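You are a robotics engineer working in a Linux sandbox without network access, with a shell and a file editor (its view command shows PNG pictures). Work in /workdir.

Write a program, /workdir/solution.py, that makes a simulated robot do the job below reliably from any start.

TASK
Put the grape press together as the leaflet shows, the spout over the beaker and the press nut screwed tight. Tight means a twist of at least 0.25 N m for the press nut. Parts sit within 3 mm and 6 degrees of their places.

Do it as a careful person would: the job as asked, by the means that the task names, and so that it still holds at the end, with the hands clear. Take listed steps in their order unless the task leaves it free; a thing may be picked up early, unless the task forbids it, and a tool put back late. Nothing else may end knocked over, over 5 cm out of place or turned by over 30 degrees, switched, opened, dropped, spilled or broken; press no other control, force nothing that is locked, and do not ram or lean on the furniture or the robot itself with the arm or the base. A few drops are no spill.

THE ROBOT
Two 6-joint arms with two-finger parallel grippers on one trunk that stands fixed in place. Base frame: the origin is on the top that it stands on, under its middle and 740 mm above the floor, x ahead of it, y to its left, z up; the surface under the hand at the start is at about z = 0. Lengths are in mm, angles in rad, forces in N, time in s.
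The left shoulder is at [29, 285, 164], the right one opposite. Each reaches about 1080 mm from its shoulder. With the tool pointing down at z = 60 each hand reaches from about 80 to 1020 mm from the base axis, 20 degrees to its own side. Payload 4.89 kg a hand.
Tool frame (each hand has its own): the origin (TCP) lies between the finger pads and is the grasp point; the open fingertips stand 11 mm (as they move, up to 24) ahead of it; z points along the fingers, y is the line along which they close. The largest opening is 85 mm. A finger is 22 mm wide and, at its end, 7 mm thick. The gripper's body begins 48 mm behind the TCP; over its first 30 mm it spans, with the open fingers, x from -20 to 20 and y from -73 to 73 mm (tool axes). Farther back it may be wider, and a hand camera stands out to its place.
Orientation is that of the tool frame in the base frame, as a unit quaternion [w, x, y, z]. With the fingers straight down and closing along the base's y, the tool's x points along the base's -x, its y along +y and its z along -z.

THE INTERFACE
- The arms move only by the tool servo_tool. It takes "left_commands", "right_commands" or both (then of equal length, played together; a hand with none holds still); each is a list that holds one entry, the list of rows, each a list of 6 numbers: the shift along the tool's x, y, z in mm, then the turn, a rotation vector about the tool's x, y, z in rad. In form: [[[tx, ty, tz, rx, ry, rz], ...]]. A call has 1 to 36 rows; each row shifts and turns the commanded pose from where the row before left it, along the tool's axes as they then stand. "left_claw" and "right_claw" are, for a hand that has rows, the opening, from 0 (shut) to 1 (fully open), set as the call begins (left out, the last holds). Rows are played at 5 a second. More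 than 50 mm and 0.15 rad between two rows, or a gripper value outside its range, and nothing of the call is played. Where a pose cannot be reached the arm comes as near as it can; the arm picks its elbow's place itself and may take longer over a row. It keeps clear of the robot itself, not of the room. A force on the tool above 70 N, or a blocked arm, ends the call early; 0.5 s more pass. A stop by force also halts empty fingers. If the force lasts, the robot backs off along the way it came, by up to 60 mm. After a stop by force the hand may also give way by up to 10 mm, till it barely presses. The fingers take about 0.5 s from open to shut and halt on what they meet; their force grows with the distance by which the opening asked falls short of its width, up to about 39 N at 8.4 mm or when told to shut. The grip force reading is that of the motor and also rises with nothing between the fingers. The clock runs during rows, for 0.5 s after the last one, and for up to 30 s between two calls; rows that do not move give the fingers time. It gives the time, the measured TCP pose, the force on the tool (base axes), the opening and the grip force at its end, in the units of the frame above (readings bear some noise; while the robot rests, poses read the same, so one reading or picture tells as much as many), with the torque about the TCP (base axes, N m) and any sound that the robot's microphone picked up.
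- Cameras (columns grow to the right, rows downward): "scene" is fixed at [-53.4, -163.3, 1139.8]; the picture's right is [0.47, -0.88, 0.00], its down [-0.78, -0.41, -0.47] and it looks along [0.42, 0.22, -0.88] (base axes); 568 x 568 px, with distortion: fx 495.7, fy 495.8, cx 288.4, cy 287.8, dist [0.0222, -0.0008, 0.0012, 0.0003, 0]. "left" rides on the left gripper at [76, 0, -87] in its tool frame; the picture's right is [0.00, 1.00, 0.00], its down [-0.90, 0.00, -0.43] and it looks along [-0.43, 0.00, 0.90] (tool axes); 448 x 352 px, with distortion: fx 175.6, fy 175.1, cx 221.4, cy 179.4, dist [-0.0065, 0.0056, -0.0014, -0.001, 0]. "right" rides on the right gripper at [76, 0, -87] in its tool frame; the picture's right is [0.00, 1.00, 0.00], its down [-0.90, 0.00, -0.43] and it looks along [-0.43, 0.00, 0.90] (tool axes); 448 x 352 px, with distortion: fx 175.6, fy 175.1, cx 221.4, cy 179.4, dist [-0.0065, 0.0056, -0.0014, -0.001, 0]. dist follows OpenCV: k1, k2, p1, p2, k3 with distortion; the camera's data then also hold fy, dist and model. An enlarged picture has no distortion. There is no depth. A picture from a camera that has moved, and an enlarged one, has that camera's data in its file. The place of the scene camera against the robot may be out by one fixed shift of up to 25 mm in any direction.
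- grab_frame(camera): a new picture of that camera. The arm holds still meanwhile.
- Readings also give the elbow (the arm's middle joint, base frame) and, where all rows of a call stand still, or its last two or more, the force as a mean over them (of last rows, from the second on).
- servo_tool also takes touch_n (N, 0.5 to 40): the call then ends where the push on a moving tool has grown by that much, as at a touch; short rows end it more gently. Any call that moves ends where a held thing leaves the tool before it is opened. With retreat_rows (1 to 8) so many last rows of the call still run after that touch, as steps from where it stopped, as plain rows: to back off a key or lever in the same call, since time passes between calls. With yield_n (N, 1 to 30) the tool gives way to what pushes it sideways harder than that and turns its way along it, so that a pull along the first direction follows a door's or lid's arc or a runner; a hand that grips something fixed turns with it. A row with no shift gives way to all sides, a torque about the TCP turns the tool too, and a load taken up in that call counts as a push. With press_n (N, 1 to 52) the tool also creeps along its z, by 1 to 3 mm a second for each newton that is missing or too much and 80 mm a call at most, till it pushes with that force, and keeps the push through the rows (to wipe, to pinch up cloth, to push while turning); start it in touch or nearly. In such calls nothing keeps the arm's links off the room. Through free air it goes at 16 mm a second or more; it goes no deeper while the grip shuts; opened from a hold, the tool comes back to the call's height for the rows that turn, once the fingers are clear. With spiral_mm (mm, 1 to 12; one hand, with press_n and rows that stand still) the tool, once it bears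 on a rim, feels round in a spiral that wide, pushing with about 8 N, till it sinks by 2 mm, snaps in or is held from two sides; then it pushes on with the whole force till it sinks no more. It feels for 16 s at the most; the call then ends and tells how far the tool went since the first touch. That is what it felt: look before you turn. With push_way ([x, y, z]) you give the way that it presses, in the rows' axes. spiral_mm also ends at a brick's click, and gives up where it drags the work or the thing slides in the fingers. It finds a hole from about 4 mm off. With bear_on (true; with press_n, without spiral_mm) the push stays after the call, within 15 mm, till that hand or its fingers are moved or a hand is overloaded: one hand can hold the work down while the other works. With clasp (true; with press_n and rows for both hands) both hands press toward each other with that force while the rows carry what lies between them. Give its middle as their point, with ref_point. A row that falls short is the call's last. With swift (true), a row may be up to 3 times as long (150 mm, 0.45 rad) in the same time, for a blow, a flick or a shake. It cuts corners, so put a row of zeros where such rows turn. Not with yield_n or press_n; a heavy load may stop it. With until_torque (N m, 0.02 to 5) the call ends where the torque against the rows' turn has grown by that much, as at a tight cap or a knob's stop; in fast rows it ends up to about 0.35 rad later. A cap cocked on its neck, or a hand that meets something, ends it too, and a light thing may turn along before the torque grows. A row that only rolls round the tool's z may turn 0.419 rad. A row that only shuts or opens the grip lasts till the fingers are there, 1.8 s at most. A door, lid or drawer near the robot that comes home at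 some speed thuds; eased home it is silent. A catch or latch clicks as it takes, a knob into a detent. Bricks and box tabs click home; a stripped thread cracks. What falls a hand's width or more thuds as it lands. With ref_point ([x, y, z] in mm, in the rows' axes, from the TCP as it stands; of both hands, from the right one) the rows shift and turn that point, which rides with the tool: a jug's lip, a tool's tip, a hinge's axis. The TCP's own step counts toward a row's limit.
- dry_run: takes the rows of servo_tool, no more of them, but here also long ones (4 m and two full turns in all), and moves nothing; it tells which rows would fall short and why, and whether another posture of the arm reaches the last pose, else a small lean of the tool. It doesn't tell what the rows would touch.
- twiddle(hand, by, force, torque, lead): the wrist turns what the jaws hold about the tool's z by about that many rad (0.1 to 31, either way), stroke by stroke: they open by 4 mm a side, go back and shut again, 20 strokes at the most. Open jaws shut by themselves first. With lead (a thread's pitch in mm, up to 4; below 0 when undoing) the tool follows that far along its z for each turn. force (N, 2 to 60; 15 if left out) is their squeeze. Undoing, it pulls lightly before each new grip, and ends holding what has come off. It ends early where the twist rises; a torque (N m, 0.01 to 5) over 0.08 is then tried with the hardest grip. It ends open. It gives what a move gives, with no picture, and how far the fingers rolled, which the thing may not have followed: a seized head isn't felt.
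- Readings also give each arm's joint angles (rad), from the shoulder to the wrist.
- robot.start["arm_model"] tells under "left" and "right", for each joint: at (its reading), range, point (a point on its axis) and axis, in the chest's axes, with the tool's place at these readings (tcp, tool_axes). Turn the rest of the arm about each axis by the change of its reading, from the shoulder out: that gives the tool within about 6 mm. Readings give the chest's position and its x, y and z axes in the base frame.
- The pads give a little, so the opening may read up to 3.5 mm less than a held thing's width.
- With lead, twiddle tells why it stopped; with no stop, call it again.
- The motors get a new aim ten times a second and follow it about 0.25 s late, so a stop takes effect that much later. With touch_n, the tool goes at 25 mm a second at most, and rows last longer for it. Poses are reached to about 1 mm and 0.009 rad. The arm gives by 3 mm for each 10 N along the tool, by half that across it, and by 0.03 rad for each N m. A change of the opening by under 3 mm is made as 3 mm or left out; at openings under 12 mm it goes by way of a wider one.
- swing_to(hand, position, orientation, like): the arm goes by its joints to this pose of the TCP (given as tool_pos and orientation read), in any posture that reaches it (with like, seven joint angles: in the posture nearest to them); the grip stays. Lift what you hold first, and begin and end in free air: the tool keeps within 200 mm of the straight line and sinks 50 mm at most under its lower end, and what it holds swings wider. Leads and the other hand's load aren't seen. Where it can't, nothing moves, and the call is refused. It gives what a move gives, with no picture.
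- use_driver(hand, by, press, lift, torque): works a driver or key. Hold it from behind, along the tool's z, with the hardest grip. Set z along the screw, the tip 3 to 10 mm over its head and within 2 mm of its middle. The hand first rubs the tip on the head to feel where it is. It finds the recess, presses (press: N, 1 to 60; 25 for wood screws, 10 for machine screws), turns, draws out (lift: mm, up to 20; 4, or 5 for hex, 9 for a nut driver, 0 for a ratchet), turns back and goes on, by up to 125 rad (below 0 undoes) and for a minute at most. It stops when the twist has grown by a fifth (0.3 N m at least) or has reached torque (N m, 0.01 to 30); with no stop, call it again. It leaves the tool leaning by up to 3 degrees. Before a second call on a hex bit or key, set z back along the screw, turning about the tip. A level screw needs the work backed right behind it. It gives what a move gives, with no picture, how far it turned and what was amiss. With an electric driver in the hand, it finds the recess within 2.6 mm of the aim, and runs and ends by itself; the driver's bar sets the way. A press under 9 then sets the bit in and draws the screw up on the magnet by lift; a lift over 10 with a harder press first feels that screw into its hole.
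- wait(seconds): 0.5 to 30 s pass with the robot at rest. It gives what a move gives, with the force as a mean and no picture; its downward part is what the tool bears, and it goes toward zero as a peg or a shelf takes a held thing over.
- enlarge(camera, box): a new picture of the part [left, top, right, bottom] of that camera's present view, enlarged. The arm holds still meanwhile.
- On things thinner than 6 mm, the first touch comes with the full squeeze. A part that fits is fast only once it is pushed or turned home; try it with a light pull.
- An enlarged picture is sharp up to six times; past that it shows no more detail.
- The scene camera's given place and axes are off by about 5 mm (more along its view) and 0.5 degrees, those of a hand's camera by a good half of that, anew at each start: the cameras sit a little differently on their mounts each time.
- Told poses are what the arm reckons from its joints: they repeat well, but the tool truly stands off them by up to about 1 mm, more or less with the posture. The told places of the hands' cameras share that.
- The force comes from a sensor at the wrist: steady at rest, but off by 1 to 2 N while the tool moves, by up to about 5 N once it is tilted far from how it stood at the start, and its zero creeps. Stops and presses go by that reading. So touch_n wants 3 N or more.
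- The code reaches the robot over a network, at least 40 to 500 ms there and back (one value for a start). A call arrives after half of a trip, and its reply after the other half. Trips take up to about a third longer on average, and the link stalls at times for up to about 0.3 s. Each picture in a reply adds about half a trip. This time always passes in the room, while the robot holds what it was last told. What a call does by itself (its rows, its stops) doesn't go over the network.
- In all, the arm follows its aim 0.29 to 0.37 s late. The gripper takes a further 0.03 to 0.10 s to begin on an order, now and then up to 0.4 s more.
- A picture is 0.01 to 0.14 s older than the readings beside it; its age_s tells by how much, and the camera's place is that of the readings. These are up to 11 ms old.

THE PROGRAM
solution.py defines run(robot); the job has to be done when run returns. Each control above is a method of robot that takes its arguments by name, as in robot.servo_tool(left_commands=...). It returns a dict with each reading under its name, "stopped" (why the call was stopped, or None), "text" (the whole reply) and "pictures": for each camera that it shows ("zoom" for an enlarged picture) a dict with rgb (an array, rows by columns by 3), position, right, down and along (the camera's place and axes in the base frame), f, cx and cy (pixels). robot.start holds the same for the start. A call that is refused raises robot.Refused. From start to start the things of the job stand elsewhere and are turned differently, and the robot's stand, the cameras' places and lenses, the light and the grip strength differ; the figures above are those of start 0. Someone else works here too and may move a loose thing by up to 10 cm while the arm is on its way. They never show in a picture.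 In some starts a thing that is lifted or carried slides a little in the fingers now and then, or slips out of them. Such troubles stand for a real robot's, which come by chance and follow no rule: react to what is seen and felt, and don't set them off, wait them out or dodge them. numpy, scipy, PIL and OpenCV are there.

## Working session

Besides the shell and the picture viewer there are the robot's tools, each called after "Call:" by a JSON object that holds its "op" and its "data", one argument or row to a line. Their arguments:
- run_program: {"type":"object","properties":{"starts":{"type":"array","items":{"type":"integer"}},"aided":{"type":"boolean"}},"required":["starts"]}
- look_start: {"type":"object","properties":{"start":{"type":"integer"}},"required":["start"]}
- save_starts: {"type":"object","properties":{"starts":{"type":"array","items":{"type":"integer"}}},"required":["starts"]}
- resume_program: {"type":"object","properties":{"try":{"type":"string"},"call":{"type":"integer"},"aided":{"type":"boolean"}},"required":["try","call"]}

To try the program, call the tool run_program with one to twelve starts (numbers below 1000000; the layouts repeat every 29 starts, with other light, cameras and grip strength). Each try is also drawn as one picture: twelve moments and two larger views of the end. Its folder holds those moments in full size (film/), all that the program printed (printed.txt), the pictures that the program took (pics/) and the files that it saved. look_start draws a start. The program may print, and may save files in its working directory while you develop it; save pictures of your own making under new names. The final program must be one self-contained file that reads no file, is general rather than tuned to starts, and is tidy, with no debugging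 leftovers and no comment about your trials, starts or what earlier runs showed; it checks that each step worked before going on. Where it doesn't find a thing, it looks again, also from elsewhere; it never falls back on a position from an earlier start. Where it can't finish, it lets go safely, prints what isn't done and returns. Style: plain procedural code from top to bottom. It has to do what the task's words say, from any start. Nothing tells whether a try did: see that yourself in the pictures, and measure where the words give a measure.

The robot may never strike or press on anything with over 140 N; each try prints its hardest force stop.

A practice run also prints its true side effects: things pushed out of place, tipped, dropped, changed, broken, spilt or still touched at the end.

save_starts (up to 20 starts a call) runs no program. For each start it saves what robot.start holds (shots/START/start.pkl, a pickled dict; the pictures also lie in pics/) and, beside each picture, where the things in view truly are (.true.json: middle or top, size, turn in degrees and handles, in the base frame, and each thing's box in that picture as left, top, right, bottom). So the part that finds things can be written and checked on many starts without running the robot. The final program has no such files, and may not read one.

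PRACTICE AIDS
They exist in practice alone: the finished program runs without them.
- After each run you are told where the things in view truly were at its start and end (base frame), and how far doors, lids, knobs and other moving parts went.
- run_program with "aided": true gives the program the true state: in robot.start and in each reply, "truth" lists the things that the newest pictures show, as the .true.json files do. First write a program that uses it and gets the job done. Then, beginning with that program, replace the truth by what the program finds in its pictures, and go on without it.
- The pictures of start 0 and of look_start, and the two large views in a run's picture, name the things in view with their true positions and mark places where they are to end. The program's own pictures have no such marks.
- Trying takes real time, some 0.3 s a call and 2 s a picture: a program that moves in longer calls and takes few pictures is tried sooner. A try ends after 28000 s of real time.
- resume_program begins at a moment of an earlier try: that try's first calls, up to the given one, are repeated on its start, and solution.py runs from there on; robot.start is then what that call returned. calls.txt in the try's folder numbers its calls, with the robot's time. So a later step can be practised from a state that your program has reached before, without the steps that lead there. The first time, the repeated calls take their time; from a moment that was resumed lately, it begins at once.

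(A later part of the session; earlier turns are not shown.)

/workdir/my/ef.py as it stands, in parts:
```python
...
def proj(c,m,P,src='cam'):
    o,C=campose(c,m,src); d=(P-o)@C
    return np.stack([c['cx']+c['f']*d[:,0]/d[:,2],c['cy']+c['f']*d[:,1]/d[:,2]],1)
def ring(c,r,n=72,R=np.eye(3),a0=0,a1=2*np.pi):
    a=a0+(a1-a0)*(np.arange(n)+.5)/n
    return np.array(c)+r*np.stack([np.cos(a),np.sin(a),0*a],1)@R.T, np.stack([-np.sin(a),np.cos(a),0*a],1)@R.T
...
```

Call:
{"op": "run_program", "data": {
  "starts": [1,2,3,4,5,6,7,8,9,10,11,12]
}}

```text
start 1: the program ran to its end; ended at 9 s after 8 calls; force stops 0; side effects: none; picture: runs/009_start1/film.png
truly, at the start (base frame, mm): press stand middle [350.0, 70.0, 112.0], turned -90.0 degrees; juice pan middle [434.0, 394.0, 27.0], turned 0.0 degrees; top hoop middle [204.0, 467.0, 19.0], turned 93.0 degrees; enamel beaker middle [496.0, 220.0, 38.0], turned -72.0 degrees; thrust washer middle [244.0, 304.0, 25.0], turned -90.0 degrees; stave middle [457.0, -95.0, 64.0], turned -85.0 degrees; stave middle [462.0, -150.0, 64.0], turned -85.0 degrees; stave middle [467.0, -206.0, 64.0], turned -85.0 degrees; stave middle [472.0, -262.0, 64.0], turned -85.0 degrees; stave middle [477.0, -318.0, 64.0], turned -85.0 degrees; stave middle [512.0, -90.0, 64.0], turned -85.0 degrees; stave middle [517.0, -146.0, 64.0], turned -85.0 degrees; stave middle [522.0, -201.0, 64.0], turned -85.0 degrees; stave middle [527.0, -257.0, 64.0], turned -85.0 degrees; stave middle [532.0, -313.0, 64.0], turned -85.0 degrees; strainer disc middle [365.0, -130.0, 23.0], turned -85.0 degrees
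truly, at the end (base frame, mm): press stand middle [350.0, 70.0, 112.0], turned -90.0 degrees; juice pan middle [434.0, 394.0, 27.0], turned 0.0 degrees; top hoop middle [204.0, 467.0, 19.0], turned 93.0 degrees; enamel beaker middle [496.0, 220.0, 38.0], turned -72.0 degrees; thrust washer middle [244.0, 304.0, 25.0], turned -90.0 degrees; stave middle [457.0, -95.0, 64.0], turned -85.0 degrees; stave middle [462.0, -150.0, 64.0], turned -85.0 degrees; stave middle [467.0, -206.0, 64.0], turned -85.0 degrees; stave middle [472.0, -262.0, 64.0], turned -85.0 degrees; stave middle [477.0, -318.0, 64.0], turned -85.0 degrees; stave middle [512.0, -90.0, 64.0], turned -85.0 degrees; stave middle [517.0, -146.0, 64.0], turned -85.0 degrees; stave middle [522.0, -201.0, 64.0], turned -85.0 degrees; stave middle [527.0, -257.0, 64.0], turned -85.0 degrees; stave middle [532.0, -313.0, 64.0], turned -85.0 degrees; strainer disc middle [365.0, -130.0, 23.0], turned -85.0 degrees

start 2: the program ran to its end; ended at 12 s after 8 calls; force stops 0; side effects: none; picture: runs/009_start2/film.png
truly, at the start (base frame, mm): press stand middle [347.0, 87.0, 112.0], turned -92.0 degrees; juice pan middle [442.0, 414.0, 27.0], turned -3.0 degrees; top hoop middle [247.0, 486.0, 23.0], turned -87.0 degrees; enamel beaker middle [495.0, 274.0, 38.0], turned 103.0 degrees; stave middle [442.0, -120.0, 64.0], turned -100.0 degrees; stave middle [432.0, -175.0, 64.0], turned -100.0 degrees; stave middle [422.0, -230.0, 64.0], turned -100.0 degrees; stave middle [412.0, -285.0, 64.0], turned -100.0 degrees; stave middle [402.0, -340.0, 64.0], turned -100.0 degrees; stave middle [496.0, -130.0, 64.0], turned -100.0 degrees; stave middle [486.0, -185.0, 64.0],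 turned -100.0 degrees; stave middle [476.0, -240.0, 64.0], turned -100.0 degrees; stave middle [466.0, -295.0, 64.0], turned -100.0 degrees; stave middle [456.0, -350.0, 64.0], turned -100.0 degrees; strainer disc middle [358.0, -138.0, 23.0], turned -79.0 degrees; pressing plate middle [311.0, -350.0, 42.0], turned -159.0 degrees
truly, at the end (base frame, mm): press stand middle [347.0, 87.0, 112.0], turned -92.0 degrees; juice pan middle [442.0, 414.0, 27.0], turned -3.0 degrees; top hoop middle [247.0, 486.0, 23.0], turned -87.0 degrees; enamel beaker middle [495.0, 274.0, 38.0], turned 103.0 degrees; thrust washer middle [247.0, 336.0, 25.0], turned -93.0 degrees; stave middle [442.0, -120.0, 64.0], turned -100.0 degrees; stave middle [432.0, -175.0, 64.0], turned -100.0 degrees; stave middle [422.0, -230.0, 64.0], turned -100.0 degrees; stave middle [412.0, -285.0, 64.0], turned -100.0 degrees; stave middle [402.0, -340.0, 64.0], turned -100.0 degrees; stave middle [496.0, -130.0, 64.0], turned -100.0 degrees; stave middle [486.0, -185.0, 64.0], turned -100.0 degrees; stave middle [476.0, -240.0, 64.0], turned -100.0 degrees; stave middle [466.0, -295.0, 64.0], turned -100.0 degrees; stave middle [456.0, -350.0, 64.0], turned -100.0 degrees; strainer disc middle [358.0, -138.0, 23.0], turned -79.0 degrees

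start 3: the program ran to its end; ended at 10 s after 8 calls; force stops 0; side effects: none; picture: runs/009_start3/film.png
truly, at the start (base frame, mm): press stand middle [350.0, 70.0, 112.0], turned -90.0 degrees; juice pan middle [445.0, 383.0, 27.0], turned -2.0 degrees; enamel beaker middle [444.0, 219.0, 38.0], turned -6.0 degrees; thrust washer middle [253.0, 298.0, 25.0], turned -92.0 degrees; stave middle [440.0, -98.0, 64.0], turned -90.0 degrees; stave middle [440.0, -154.0, 64.0], turned -90.0 degrees; stave middle [440.0, -210.0, 64.0], turned -90.0 degrees; stave middle [440.0, -266.0, 64.0], turned -90.0 degrees; stave middle [440.0, -322.0, 64.0], turned -90.0 degrees; stave middle [495.0, -98.0, 64.0], turned -90.0 degrees; stave middle [495.0, -154.0, 64.0], turned -90.0 degrees; stave middle [495.0, -210.0, 64.0], turned -90.0 degrees; stave middle [495.0, -266.0, 64.0], turned -90.0 degrees; stave middle [495.0, -322.0, 64.0], turned -90.0 degrees; strainer disc middle [345.0, -125.0, 23.0], turned -90.0 degrees; pressing plate middle [364.0, -263.0, 42.0], turned -78.0 degrees
truly, at the end (base frame, mm): press stand middle [350.0, 70.0, 112.0], turned -90.0 degrees; juice pan middle [445.0, 383.0, 27.0], turned -2.0 degrees; top hoop middle [258.0, 498.0, 19.0], turned -104.0 degrees; enamel beaker middle [444.0, 219.0, 38.0], turned -6.0 degrees; thrust washer middle [253.0, 298.0, 25.0], turned -92.0 degrees; stave middle [440.0, -98.0, 64.0], turned -90.0 degrees; stave middle [440.0, -154.0, 64.0], turned -90.0 degrees; stave middle [440.0, -210.0, 64.0], turned -90.0 degrees; stave middle [440.0, -266.0, 64.0], turned -90.0 degrees; stave middle [440.0, -322.0, 64.0], turned -90.0 degrees; stave middle [495.0, -98.0,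 64.0], turned -90.0 degrees; stave middle [495.0, -154.0, 64.0], turned -90.0 degrees; stave middle [495.0, -210.0, 64.0], turned -90.0 degrees; stave middle [495.0, -266.0, 64.0], turned -90.0 degrees; stave middle [495.0, -322.0, 64.0], turned -90.0 degrees; strainer disc middle [345.0, -125.0, 23.0], turned -90.0 degrees

start 4: the program ran to its end; ended at 10 s after 8 calls; force stops 0; side effects: none; picture: runs/009_start4/film.png
truly, at the start (base frame, mm): press stand middle [355.0, 90.0, 112.0], turned -90.0 degrees; juice pan middle [444.0, 427.0, 27.0], turned -1.0 degrees; top hoop middle [229.0, 472.0, 23.0], turned 82.0 degrees; enamel beaker middle [480.0, 268.0, 38.0], turned -91.0 degrees; thrust washer middle [252.0, 342.0, 25.0], turned -91.0 degrees; stave middle [429.0, -92.0, 64.0], turned -83.0 degrees; stave middle [436.0, -148.0, 64.0], turned -83.0 degrees; stave middle [442.0, -203.0, 64.0], turned -83.0 degrees; stave middle [449.0, -259.0, 64.0], turned -83.0 degrees; stave middle [456.0, -314.0, 64.0], turned -83.0 degrees; stave middle [483.0, -85.0, 64.0], turned -83.0 degrees; stave middle [490.0, -141.0, 64.0], turned -83.0 degrees; stave middle [497.0, -197.0, 64.0], turned -83.0 degrees; stave middle [504.0, -252.0, 64.0], turned -83.0 degrees; stave middle [511.0, -308.0, 64.0], turned -83.0 degrees; strainer disc middle [338.0, -131.0, 23.0], turned -83.0 degrees
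truly, at the end (base frame, mm): press stand middle [355.0, 90.0, 112.0], turned -90.0 degrees; juice pan middle [444.0, 427.0, 27.0], turned -1.0 degrees; top hoop middle [229.0, 472.0, 23.0], turned 82.0 degrees; enamel beaker middle [480.0, 268.0, 38.0], turned -91.0 degrees; thrust washer middle [252.0, 342.0, 25.0], turned -91.0 degrees; stave middle [429.0, -92.0, 64.0], turned -83.0 degrees; stave middle [436.0, -148.0, 64.0], turned -83.0 degrees; stave middle [442.0, -203.0, 64.0], turned -83.0 degrees; stave middle [449.0, -259.0, 64.0], turned -83.0 degrees; stave middle [456.0, -314.0, 64.0], turned -83.0 degrees; stave middle [483.0, -85.0, 64.0], turned -83.0 degrees; stave middle [490.0, -141.0, 64.0], turned -83.0 degrees; stave middle [497.0, -197.0, 64.0], turned -83.0 degrees; stave middle [504.0, -252.0, 64.0], turned -83.0 degrees; stave middle [511.0, -308.0, 64.0], turned -83.0 degrees; strainer disc middle [338.0, -131.0, 23.0], turned -83.0 degrees

start 5: the program ran to its end; ended at 12 s after 8 calls; force stops 0; side effects: none; picture: runs/009_start5/film.png
truly, at the start (base frame, mm): press stand middle [300.0, -5.0, 112.0], turned -88.0 degrees; juice pan middle [423.0, 330.0, 27.0], turned 4.0 degrees; enamel beaker middle [497.0, 119.0, 32.0], turned -73.0 degrees; stave middle [450.0, -205.0, 64.0], turned -93.0 degrees; stave middle [447.0, -261.0, 64.0], turned -93.0 degrees; stave middle [444.0, -317.0, 64.0], turned -93.0 degrees; stave middle [440.0, -373.0, 64.0], turned -93.0 degrees; stave middle [437.0, -429.0, 64.0], turned -93.0 degrees; stave middle [505.0, -208.0, 64.0], turned -93.0 degrees; stave middle [502.0, -264.0, 64.0], turned -93.0 degrees; stave middle [498.0, -320.0, 64.0], turned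 -93.0 degrees; stave middle [495.0, -376.0, 64.0], turned -93.0 degrees; stave middle [492.0, -432.0, 64.0], turned -93.0 degrees; strainer disc middle [353.0, -227.0, 23.0], turned -93.0 degrees; pressing plate middle [291.0, -469.0, 40.0], turned 2.0 degrees; spacer block middle [210.0, -276.0, 25.0], turned 42.0 degrees
truly, at the end (base frame, mm): press stand middle [300.0, -5.0, 112.0], turned -88.0 degrees; juice pan middle [423.0, 330.0, 27.0], turned 4.0 degrees; top hoop middle [227.0, 365.0, 23.0], turned -165.0 degrees; enamel beaker middle [497.0, 119.0, 32.0], turned -73.0 degrees; thrust washer middle [240.0, 226.0, 25.0], turned -86.0 degrees; stave middle [450.0, -205.0, 64.0], turned -93.0 degrees; stave middle [447.0, -261.0, 64.0], turned -93.0 degrees; stave middle [444.0, -317.0, 64.0], turned -93.0 degrees; stave middle [440.0, -373.0, 64.0], turned -93.0 degrees; stave middle [437.0, -429.0, 64.0], turned -93.0 degrees; stave middle [505.0, -208.0, 64.0], turned -93.0 degrees; stave middle [502.0, -264.0, 64.0], turned -93.0 degrees; stave middle [498.0, -320.0, 64.0], turned -93.0 degrees; stave middle [495.0, -376.0, 64.0], turned -93.0 degrees; stave middle [492.0, -432.0, 64.0], turned -93.0 degrees; strainer disc middle [353.0, -227.0, 23.0], turned -93.0 degrees

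start 6: the program ran to its end; ended at 12 s after 8 calls; force stops 0; side effects: none; picture: runs/009_start6/film.png
truly, at the start (base frame, mm): press stand middle [391.0, 134.0, 112.0], turned -89.0 degrees; juice pan middle [440.0, 462.0, 27.0], turned -2.0 degrees; enamel beaker middle [498.0, 280.0, 38.0], turned -165.0 degrees; thrust washer middle [248.0, 376.0, 25.0], turned -92.0 degrees; stave middle [440.0, -48.0, 64.0], turned -90.0 degrees; stave middle [440.0, -104.0, 64.0], turned -90.0 degrees; stave middle [440.0, -160.0, 64.0], turned -90.0 degrees; stave middle [440.0, -216.0, 64.0], turned -90.0 degrees; stave middle [440.0, -272.0, 64.0], turned -90.0 degrees; stave middle [495.0, -48.0, 64.0], turned -90.0 degrees; stave middle [495.0, -104.0, 64.0], turned -90.0 degrees; stave middle [495.0, -160.0, 64.0], turned -90.0 degrees; stave middle [495.0, -216.0, 64.0], turned -90.0 degrees; stave middle [495.0, -272.0, 64.0], turned -90.0 degrees; strainer disc middle [345.0, -75.0, 23.0], turned -90.0 degrees; pressing plate middle [348.0, -301.0, 42.0], turned -88.0 degrees
truly, at the end (base frame, mm): press stand middle [391.0, 134.0, 112.0], turned -89.0 degrees; juice pan middle [440.0, 462.0, 27.0], turned -2.0 degrees; top hoop middle [220.0, 524.0, 21.0], turned -43.0 degrees; enamel beaker middle [498.0, 280.0, 38.0], turned -165.0 degrees; thrust washer middle [248.0, 376.0, 25.0], turned -92.0 degrees; stave middle [440.0, -48.0, 64.0], turned -90.0 degrees; stave middle [440.0, -104.0, 64.0], turned -90.0 degrees; stave middle [440.0, -160.0, 64.0], turned -90.0 degrees; stave middle [440.0, -216.0, 64.0], turned -90.0 degrees; stave middle [440.0, -272.0, 64.0], turned -90.0 degrees; stave middle [495.0, -48.0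, 64.0], turned -90.0 degrees; stave middle [495.0, -104.0, 64.0], turned -90.0 degrees; stave middle [495.0, -160.0, 64.0], turned -90.0 degrees; stave middle [495.0, -216.0, 64.0], turned -90.0 degrees; stave middle [495.0, -272.0, 64.0], turned -90.0 degrees; strainer disc middle [345.0, -75.0, 23.0], turned -90.0 degrees

start 7: the program ran to its end; ended at 13 s after 8 calls; force stops 0; side effects: none; picture: runs/009_start7/film.png
truly, at the start (base frame, mm): press stand middle [350.0, 70.0, 112.0], turned -90.0 degrees; juice pan middle [447.0, 414.0, 27.0], turned -178.0 degrees; top hoop middle [233.0, 495.0, 19.0], turned -159.0 degrees; enamel beaker middle [479.0, 242.0, 38.0], turned -87.0 degrees; thrust washer middle [246.0, 299.0, 25.0], turned -87.0 degrees; stave middle [432.0, -92.0, 64.0], turned -83.0 degrees; stave middle [439.0, -147.0, 64.0], turned -83.0 degrees; stave middle [446.0, -203.0, 64.0], turned -83.0 degrees; stave middle [453.0, -258.0, 64.0], turned -83.0 degrees; stave middle [460.0, -314.0, 64.0], turned -83.0 degrees; stave middle [487.0, -85.0, 64.0], turned -83.0 degrees; stave middle [494.0, -141.0, 64.0], turned -83.0 degrees; stave middle [501.0, -196.0, 64.0], turned -83.0 degrees; stave middle [508.0, -252.0, 64.0], turned -83.0 degrees; stave middle [515.0, -307.0, 64.0], turned -83.0 degrees; strainer disc middle [341.0, -130.0, 23.0], turned -83.0 degrees
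truly, at the end (base frame, mm): press stand middle [350.0, 70.0, 112.0], turned -90.0 degrees; juice pan middle [447.0, 414.0, 27.0], turned -178.0 degrees; top hoop middle [233.0, 495.0, 19.0], turned -159.0 degrees; enamel beaker middle [479.0, 242.0, 38.0], turned -87.0 degrees; thrust washer middle [246.0, 299.0, 25.0], turned -87.0 degrees; stave middle [432.0, -92.0, 64.0], turned -83.0 degrees; stave middle [439.0, -147.0, 64.0], turned -83.0 degrees; stave middle [446.0, -203.0, 64.0], turned -83.0 degrees; stave middle [453.0, -258.0, 64.0], turned -83.0 degrees; stave middle [460.0, -314.0, 64.0], turned -83.0 degrees; stave middle [487.0, -85.0, 64.0], turned -83.0 degrees; stave middle [494.0, -141.0, 64.0], turned -83.0 degrees; stave middle [501.0, -196.0, 64.0], turned -83.0 degrees; stave middle [508.0, -252.0, 64.0], turned -83.0 degrees; stave middle [515.0, -307.0, 64.0], turned -83.0 degrees; strainer disc middle [341.0, -130.0, 23.0], turned -83.0 degrees

start 8: the program ran to its end; ended at 14 s after 8 calls; force stops 0; side effects: none; picture: runs/009_start8/film.png
truly, at the start (base frame, mm): press stand middle [339.0, 83.0, 112.0], turned -97.0 degrees; juice pan middle [421.0, 416.0, 27.0], turned 1.0 degrees; top hoop middle [234.0, 480.0, 23.0], turned -116.0 degrees; enamel beaker middle [462.0, 258.0, 38.0], turned -89.0 degrees; thrust washer middle [232.0, 324.0, 25.0], turned -89.0 degrees; stave middle [440.0, -107.0, 64.0], turned -90.0 degrees; stave middle [440.0, -163.0, 64.0], turned -90.0 degrees; stave middle [440.0, -219.0, 64.0], turned -90.0 degrees; stave middle [440.0, -275.0, 64.0], turned -90.0 degrees; stave middle [439.0, -331.0, 64.0], turned -90.0 degrees; stave middle [495.0, -107.0,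 64.0], turned -90.0 degrees; stave middle [495.0, -163.0, 64.0], turned -90.0 degrees; stave middle [495.0, -219.0, 64.0], turned -90.0 degrees; stave middle [495.0, -275.0, 64.0], turned -90.0 degrees; stave middle [494.0, -331.0, 64.0], turned -90.0 degrees; strainer disc middle [345.0, -133.0, 23.0], turned -90.0 degrees
truly, at the end (base frame, mm): press stand middle [339.0, 83.0, 112.0], turned -97.0 degrees; juice pan middle [421.0, 416.0, 27.0], turned 1.0 degrees; top hoop middle [234.0, 480.0, 23.0], turned -116.0 degrees; enamel beaker middle [462.0, 258.0, 38.0], turned -89.0 degrees; thrust washer middle [232.0, 324.0, 25.0], turned -89.0 degrees; stave middle [440.0, -107.0, 64.0], turned -90.0 degrees; stave middle [440.0, -163.0, 64.0], turned -90.0 degrees; stave middle [440.0, -219.0, 64.0], turned -90.0 degrees; stave middle [440.0, -275.0, 64.0], turned -90.0 degrees; stave middle [439.0, -331.0, 64.0], turned -90.0 degrees; stave middle [495.0, -107.0, 64.0], turned -90.0 degrees; stave middle [495.0, -163.0, 64.0], turned -90.0 degrees; stave middle [495.0, -219.0, 64.0], turned -90.0 degrees; stave middle [495.0, -275.0, 64.0], turned -90.0 degrees; stave middle [494.0, -331.0, 64.0], turned -90.0 degrees; strainer disc middle [345.0, -133.0, 23.0], turned -90.0 degrees

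start 9: the program ran to its end; ended at 10 s after 8 calls; force stops 0; side effects: none; picture: runs/009_start9/film.png
truly, at the start (base frame, mm): press stand middle [326.0, 31.0, 112.0], turned -87.0 degrees; juice pan middle [395.0, 372.0, 27.0], turned -3.0 degrees; enamel beaker middle [455.0, 194.0, 38.0], turned 6.0 degrees; thrust washer middle [202.0, 290.0, 25.0], turned -93.0 degrees; stave middle [393.0, -148.0, 64.0], turned -85.0 degrees; stave middle [397.0, -204.0, 64.0], turned -85.0 degrees; stave middle [402.0, -260.0, 64.0], turned -85.0 degrees; stave middle [407.0, -316.0, 64.0], turned -85.0 degrees; stave middle [412.0, -372.0, 64.0], turned -85.0 degrees; stave middle [447.0, -144.0, 64.0], turned -85.0 degrees; stave middle [452.0, -200.0, 64.0], turned -85.0 degrees; stave middle [457.0, -255.0, 64.0], turned -85.0 degrees; stave middle [462.0, -311.0, 64.0], turned -85.0 degrees; stave middle [467.0, -367.0, 64.0], turned -85.0 degrees; strainer disc middle [300.0, -183.0, 23.0], turned -85.0 degrees; pressing plate middle [312.0, -417.0, 42.0], turned 10.0 degrees
truly, at the end (base frame, mm): press stand middle [326.0, 31.0, 112.0], turned -87.0 degrees; juice pan middle [395.0, 372.0, 27.0], turned -3.0 degrees; top hoop middle [224.0, 427.0, 23.0], turned 103.0 degrees; enamel beaker middle [455.0, 194.0, 38.0], turned 6.0 degrees; thrust washer middle [202.0, 290.0, 25.0], turned -93.0 degrees; stave middle [393.0, -148.0, 64.0], turned -85.0 degrees; stave middle [397.0, -204.0, 64.0], turned -85.0 degrees; stave middle [402.0, -260.0, 64.0], turned -85.0 degrees; stave middle [407.0, -316.0, 64.0], turned -85.0 degrees; stave middle [412.0, -372.0, 64.0], turned -85.0 degrees; stave middle [447.0, -144.0,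 64.0], turned -85.0 degrees; stave middle [452.0, -200.0, 64.0], turned -85.0 degrees; stave middle [457.0, -255.0, 64.0], turned -85.0 degrees; stave middle [462.0, -311.0, 64.0], turned -85.0 degrees; stave middle [467.0, -367.0, 64.0], turned -85.0 degrees; strainer disc middle [300.0, -183.0, 23.0], turned -85.0 degrees

start 10: the program ran to its end; ended at 10 s after 8 calls; force stops 0; side effects: none; picture: runs/009_start10/film.png
truly, at the start (base frame, mm): press stand middle [335.0, 75.0, 112.0], turned -84.0 degrees; juice pan middle [426.0, 434.0, 27.0], turned 6.0 degrees; top hoop middle [215.0, 449.0, 23.0], turned -25.0 degrees; enamel beaker middle [536.0, 79.0, 24.0], turned 74.0 degrees; thrust washer middle [246.0, 324.0, 25.0], turned -84.0 degrees; stave middle [456.0, -108.0, 64.0], turned -89.0 degrees; stave middle [457.0, -164.0, 64.0], turned -89.0 degrees; stave middle [458.0, -220.0, 64.0], turned -89.0 degrees; stave middle [459.0, -276.0, 64.0], turned -89.0 degrees; stave middle [460.0, -332.0, 64.0], turned -89.0 degrees; stave middle [511.0, -107.0, 64.0], turned -89.0 degrees; stave middle [512.0, -163.0, 64.0], turned -89.0 degrees; stave middle [513.0, -219.0, 64.0], turned -89.0 degrees; stave middle [514.0, -275.0, 64.0], turned -89.0 degrees; stave middle [515.0, -331.0, 64.0], turned -89.0 degrees; strainer disc middle [362.0, -136.0, 23.0], turned -89.0 degrees
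truly, at the end (base frame, mm): press stand middle [335.0, 75.0, 112.0], turned -84.0 degrees; juice pan middle [426.0, 434.0, 27.0], turned 6.0 degrees; top hoop middle [215.0, 449.0, 23.0], turned -25.0 degrees; enamel beaker middle [536.0, 79.0, 24.0], turned 74.0 degrees; thrust washer middle [246.0, 324.0, 25.0], turned -84.0 degrees; stave middle [456.0, -108.0, 64.0], turned -89.0 degrees; stave middle [457.0, -164.0, 64.0], turned -89.0 degrees; stave middle [458.0, -220.0, 64.0], turned -89.0 degrees; stave middle [459.0, -276.0, 64.0], turned -89.0 degrees; stave middle [460.0, -332.0, 64.0], turned -89.0 degrees; stave middle [511.0, -107.0, 64.0], turned -89.0 degrees; stave middle [512.0, -163.0, 64.0], turned -89.0 degrees; stave middle [513.0, -219.0, 64.0], turned -89.0 degrees; stave middle [514.0, -275.0, 64.0], turned -89.0 degrees; stave middle [515.0, -331.0, 64.0], turned -89.0 degrees; strainer disc middle [362.0, -136.0, 23.0], turned -89.0 degrees

start 11: the program ran to its end; ended at 9 s after 8 calls; force stops 0; side effects: none; picture: runs/009_start11/film.png
truly, at the start (base frame, mm): press stand middle [282.0, 134.0, 112.0], turned -89.0 degrees; juice pan middle [383.0, 553.0, 27.0], turned -92.0 degrees; enamel beaker middle [437.0, 310.0, 38.0], turned 146.0 degrees; stave middle [390.0, -48.0, 64.0], turned -90.0 degrees; stave middle [390.0, -104.0, 64.0], turned -90.0 degrees; stave middle [390.0, -160.0, 64.0], turned -90.0 degrees; stave middle [390.0, -216.0, 64.0], turned -90.0 degrees; stave middle [390.0, -272.0, 64.0], turned -90.0 degrees; stave middle [445.0, -48.0, 64.0], turned -90.0 degrees; stave middle [445.0, -104.0, 64.0], turned -90.0 degrees; stave middle [445.0, -160.0, 64.0], turned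 -90.0 degrees; stave middle [445.0, -216.0, 64.0], turned -90.0 degrees; stave middle [445.0, -272.0, 64.0], turned -90.0 degrees; strainer disc middle [295.0, -75.0, 23.0], turned -90.0 degrees; pressing plate middle [273.0, -309.0, 42.0], turned 14.0 degrees; spacer block middle [136.0, -295.0, 21.0], turned 149.0 degrees
truly, at the end (base frame, mm): press stand middle [282.0, 134.0, 112.0], turned -89.0 degrees; juice pan middle [383.0, 553.0, 27.0], turned -92.0 degrees; top hoop middle [185.0, 581.0, 18.0], turned 89.0 degrees; enamel beaker middle [437.0, 310.0, 38.0], turned 146.0 degrees; thrust washer middle [189.0, 374.0, 25.0], turned -93.0 degrees; stave middle [390.0, -48.0, 64.0], turned -90.0 degrees; stave middle [390.0, -104.0, 64.0], turned -90.0 degrees; stave middle [390.0, -160.0, 64.0], turned -90.0 degrees; stave middle [390.0, -216.0, 64.0], turned -90.0 degrees; stave middle [390.0, -272.0, 64.0], turned -90.0 degrees; stave middle [445.0, -48.0, 64.0], turned -90.0 degrees; stave middle [445.0, -104.0, 64.0], turned -90.0 degrees; stave middle [445.0, -160.0, 64.0], turned -90.0 degrees; stave middle [445.0, -216.0, 64.0], turned -90.0 degrees; stave middle [445.0, -272.0, 64.0], turned -90.0 degrees; strainer disc middle [295.0, -75.0, 23.0], turned -90.0 degrees

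start 12: the program ran to its end; ended at 13 s after 8 calls; force stops 0; side effects: none; picture: runs/009_start12/film.png
truly, at the start (base frame, mm): press stand middle [339.0, 72.0, 112.0], turned -93.0 degrees; juice pan middle [431.0, 425.0, 27.0], turned 3.0 degrees; top hoop middle [215.0, 470.0, 21.0], turned 180.0 degrees; enamel beaker middle [497.0, 237.0, 38.0], turned -88.0 degrees; thrust washer middle [247.0, 324.0, 25.0], turned -87.0 degrees; stave middle [426.0, -97.0, 64.0], turned -88.0 degrees; stave middle [427.0, -153.0, 64.0], turned -88.0 degrees; stave middle [429.0, -209.0, 64.0], turned -88.0 degrees; stave middle [431.0, -265.0, 64.0], turned -88.0 degrees; stave middle [433.0, -321.0, 64.0], turned -88.0 degrees; stave middle [481.0, -95.0, 64.0], turned -88.0 degrees; stave middle [482.0, -151.0, 64.0], turned -88.0 degrees; stave middle [484.0, -207.0, 64.0], turned -88.0 degrees; stave middle [486.0, -263.0, 64.0], turned -88.0 degrees; stave middle [488.0, -319.0, 64.0], turned -88.0 degrees; strainer disc middle [332.0, -127.0, 23.0], turned -88.0 degrees
truly, at the end (base frame, mm): press stand middle [339.0, 72.0, 112.0], turned -93.0 degrees; juice pan middle [431.0, 425.0, 27.0], turned 3.0 degrees; top hoop middle [215.0, 470.0, 21.0], turned 180.0 degrees; enamel beaker middle [497.0, 237.0, 38.0], turned -88.0 degrees; thrust washer middle [247.0, 324.0, 25.0], turned -87.0 degrees; stave middle [426.0, -97.0, 64.0], turned -88.0 degrees; stave middle [427.0, -153.0, 64.0], turned -88.0 degrees; stave middle [429.0, -209.0, 64.0], turned -88.0 degrees; stave middle [431.0, -265.0, 64.0], turned -88.0 degrees; stave middle [433.0, -321.0, 64.0], turned -88.0 degrees; stave middle [481.0, -95.0, 64.0],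 turned -88.0 degrees; stave middle [482.0, -151.0, 64.0], turned -88.0 degrees; stave middle [484.0, -207.0, 64.0], turned -88.0 degrees; stave middle [486.0, -263.0, 64.0], turned -88.0 degrees; stave middle [488.0, -319.0, 64.0], turned -88.0 degrees; strainer disc middle [332.0, -127.0, 23.0], turned -88.0 degrees
```

```bash
cd /workdir
cat > my/t9.py <<'E'
import sys; sys.path.insert(0,'my')
from ef import *
ims=[]
for s in range(1,13):
    A=pickle.load(open(f'runs/009_start{s}/log.pkl','rb'))
    ims+=[A[1]['rgb'],A[2]['rgb']]
im=np.vstack([np.hstack(ims[i:i+4]) for i in range(0,16,4)])
cv2.imwrite('my/v.png',im[...,::-1])
E
python3 my/t9.py
```

```text
(no output)
```

View /workdir/my/v.png

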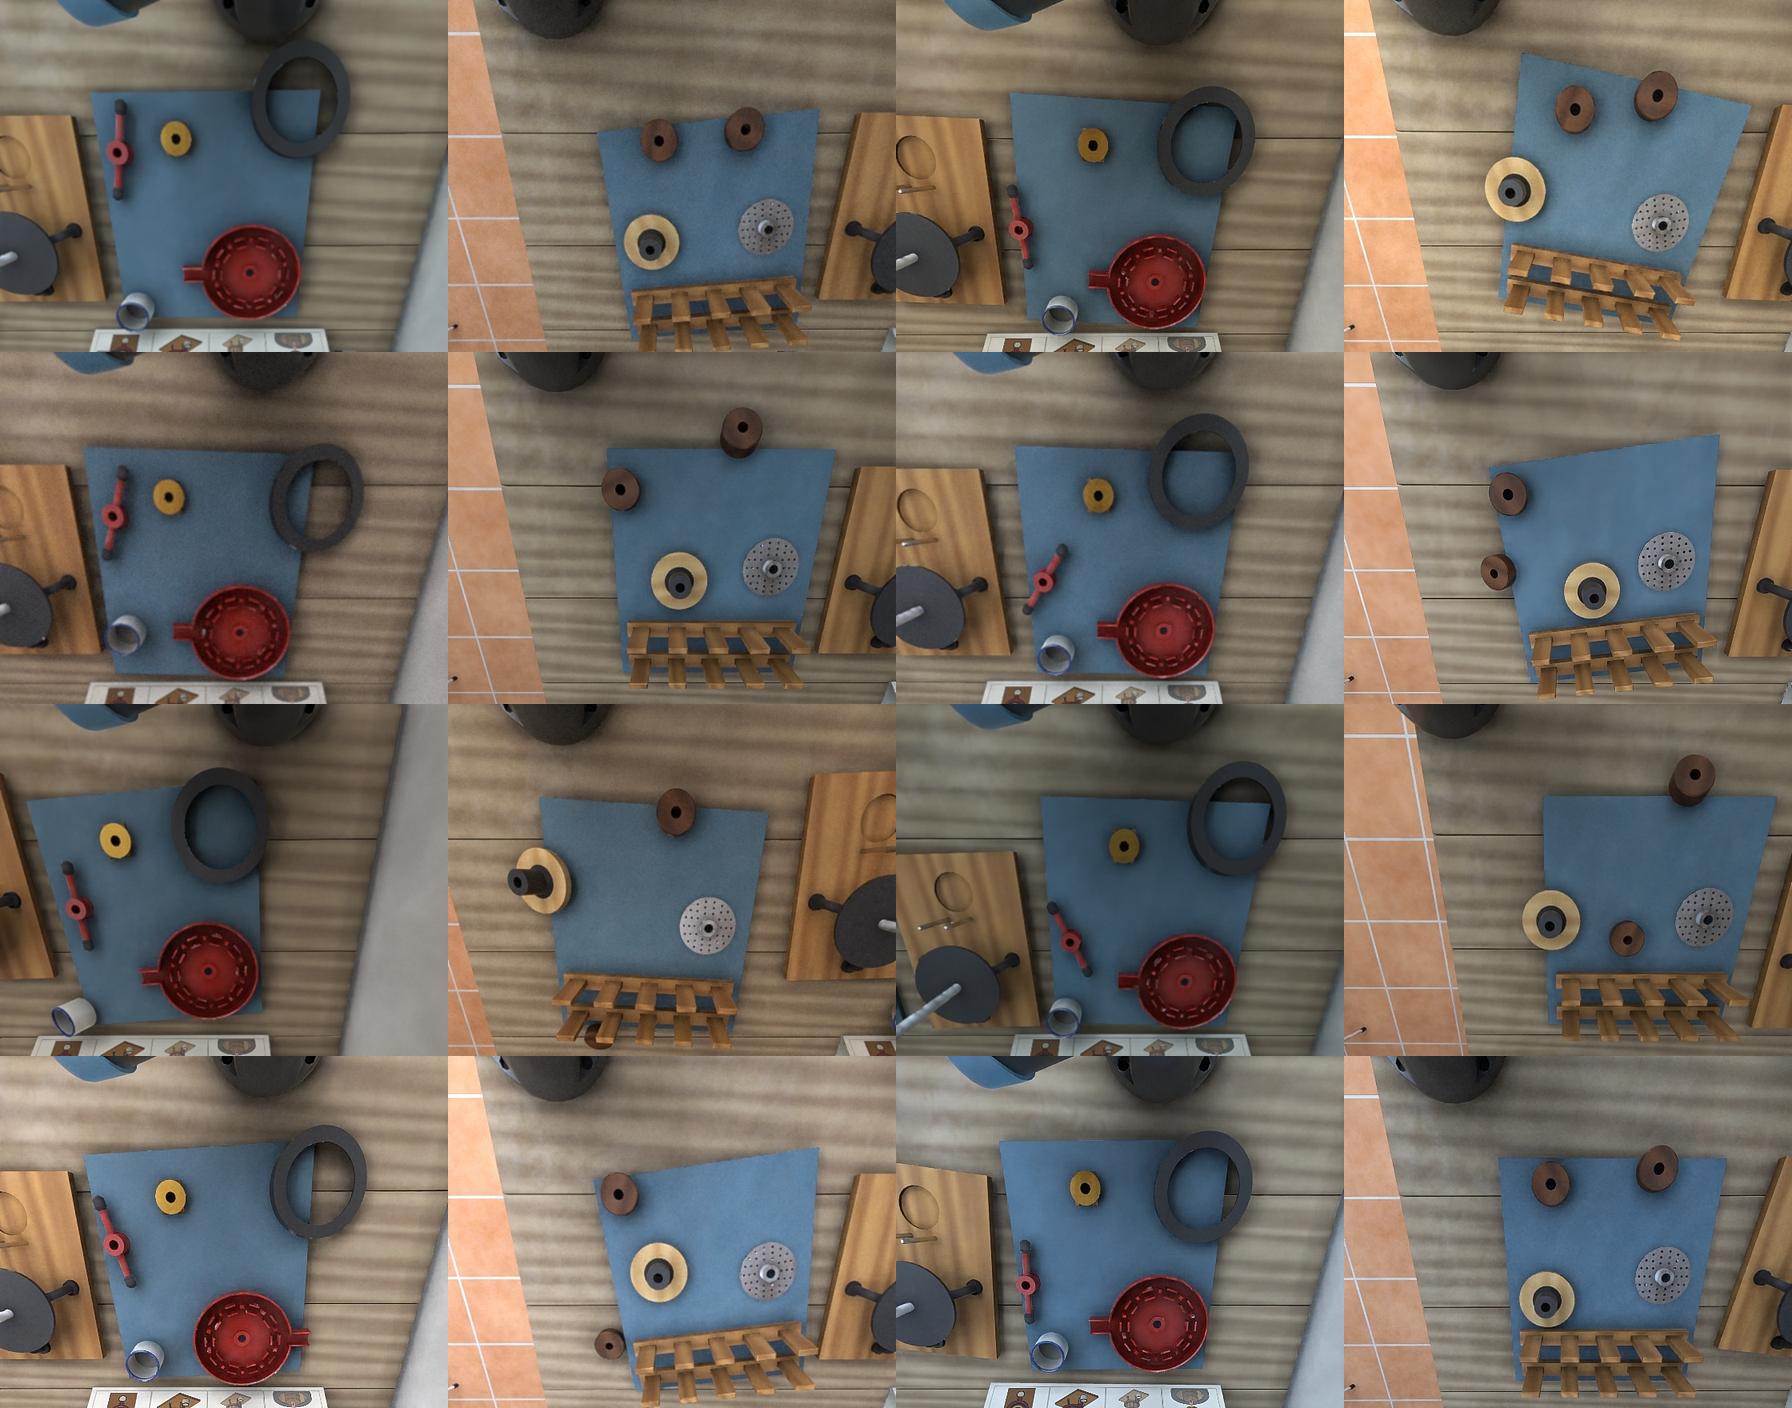

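```bash
cd /workdir; cat > my/t10.py <<'E'
import sys,json; sys.path.insert(0,'my')
from ef import *
def feats(rgb):
    L=np.log(cv2.GaussianBlur(rgb.astype(np.float32),(0,0),0.7)+4)
    return np.dstack([L[...,0]-L[...,1],L[...,2]-L[...,1],L[...,1]])
def truth(s):
    th={}
    for ss in (s,s+29):
      for c in ['scene','left','right']:
        try:
            for t in json.load(open(f'shots/{ss}/pics/000_{c}.true.json'))['things']: th.setdefault(t['name'],[]).append(t)
        except FileNotFoundError: pass
    return th
out={}
blocks={1:[(203,148),(305,124)],2:[(239,104),(320,92)],3:[(180,135),(302,70)],4:[(170,138),(156,214)],5:[(235,102)],6:[(360,68),(292,236)],7:[(178,134),(167,285)],8:[(214,124),(321,108)]}
plates={1:(183,241),2:(150,190),3:(211,228),4:(228,239),5:(114,180),6:(186,216),7:(190,216),8:(181,244)}
for s in range(1,13):
    A=pickle.load(open(f'runs/009_start{s}/log.pkl','rb')); th=truth(s)
    for c in A:
        F=feats(c['rgb']); f=F.reshape(-1,3)
        mat=np.median(f[(f[:,1]-f[:,0]>0.35)],0)
        tab=np.median(f[(f[:,1]-f[:,0]>-0.65)&(f[:,1]-f[:,0]<-0.1)],0)
        ref=(mat+tab)/2
        out.setdefault('ref',[]).append(ref); out.setdefault('mat',[]).append(mat-ref); out.setdefault('table',[]).append(tab-ref)
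        def samp(name,P):
            uv=proj(c,np.zeros(6),P,'quat').round().astype(int)
            if (uv>0).all() and (uv[:,0]<447).all() and (uv[:,1]<351).all(): out.setdefault(name,[]).append(np.median(F[uv[:,1],uv[:,0]],0)-ref)
        for n,r,dz in (('juice pan',30,-8),('top hoop',56,9),('thrust washer',13,2),('strainer disc',30,-5),('enamel beaker',24.5,22),('enamel beaker',12,15)):
            if n in th and th[n][0]['tilt']<15: samp(n+str(r),ring(np.array(th[n][0]['centre'])+[0,0,dz],r)[0])
        t=th['press stand'][0]; y=np.radians(t['yaw']+90); d=np.array([np.cos(y),np.sin(y),0]); c0=np.array(t['centre'])*[1,1,0]
        samp('platform',ring(c0+40*d+[0,0,73],45)[0]); samp('board',ring(c0-85*d+[0,0,19],40)[0])
        samp('stave',np.array([t['centre'] for t in th['stave']])+[0,0,50])
        if c['tag']=='right' and s in blocks:
            for u,v in blocks[s]: out.setdefault('block',[]).append(F[v,u]-ref)
            u,v=plates[s]; out.setdefault('plate',[]).append(F[v,u]-ref)
for k,v in out.items():
    v=np.array(v); print(f'{k:20s}',len(v),np.median(v,0),v.min(0),v.max(0))
E
python3 my/t10.py
```

```text
ref                  36 [-0.09  0.02  4.67] [-0.15 -0.05  4.46] [-0.04  0.08  4.97]
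mat                  36 [-0.19  0.16 -0.07] [-0.2   0.16 -0.12] [-0.18  0.17 -0.01]
table                36 [ 0.19 -0.16  0.07] [ 0.18 -0.17  0.01] [ 0.2  -0.16  0.12]
thrust washer13      20 [ 0.33 -0.82  0.07] [ 0.28 -0.88 -0.18] [ 0.39 -0.77  0.51]
strainer disc30      24 [0.08 0.02 0.49] [ 0.04 -0.07 -0.09] [0.14 0.06 0.97]
enamel beaker24.5    22 [ 0.01  0.23 -0.23] [-0.04  0.07 -0.39] [ 0.05  0.3  -0.01]
enamel beaker12      23 [ 0.06 -0.01 -0.29] [ 0.05 -0.04 -0.51] [ 0.09 -0.   -0.1 ]
platform             14 [ 0.06  0.06 -0.59] [ 0.04  0.05 -0.68] [ 0.07  0.06 -0.31]
board                14 [ 0.36 -0.39  0.08] [ 0.33 -0.4   0.03] [ 0.37 -0.35  0.23]
juice pan30          15 [ 1.1  -0.07 -0.94] [ 1.01 -0.12 -1.11] [ 1.23 -0.05 -0.81]
top hoop56           10 [ 0.07  0.04 -0.67] [ 0.06  0.03 -0.7 ] [ 0.08  0.05 -0.6 ]
block                15 [ 0.38 -0.19 -0.59] [ 0.34 -0.24 -0.73] [ 0.44 -0.14 -0.42]
plate                8 [ 0.26 -0.35  0.3 ] [ 0.23 -0.37  0.23] [ 0.27 -0.28  0.47]
stave                11 [ 0.35 -0.39 -0.02] [ 0.23 -0.43 -0.12] [ 0.39 -0.17  0.08]
```

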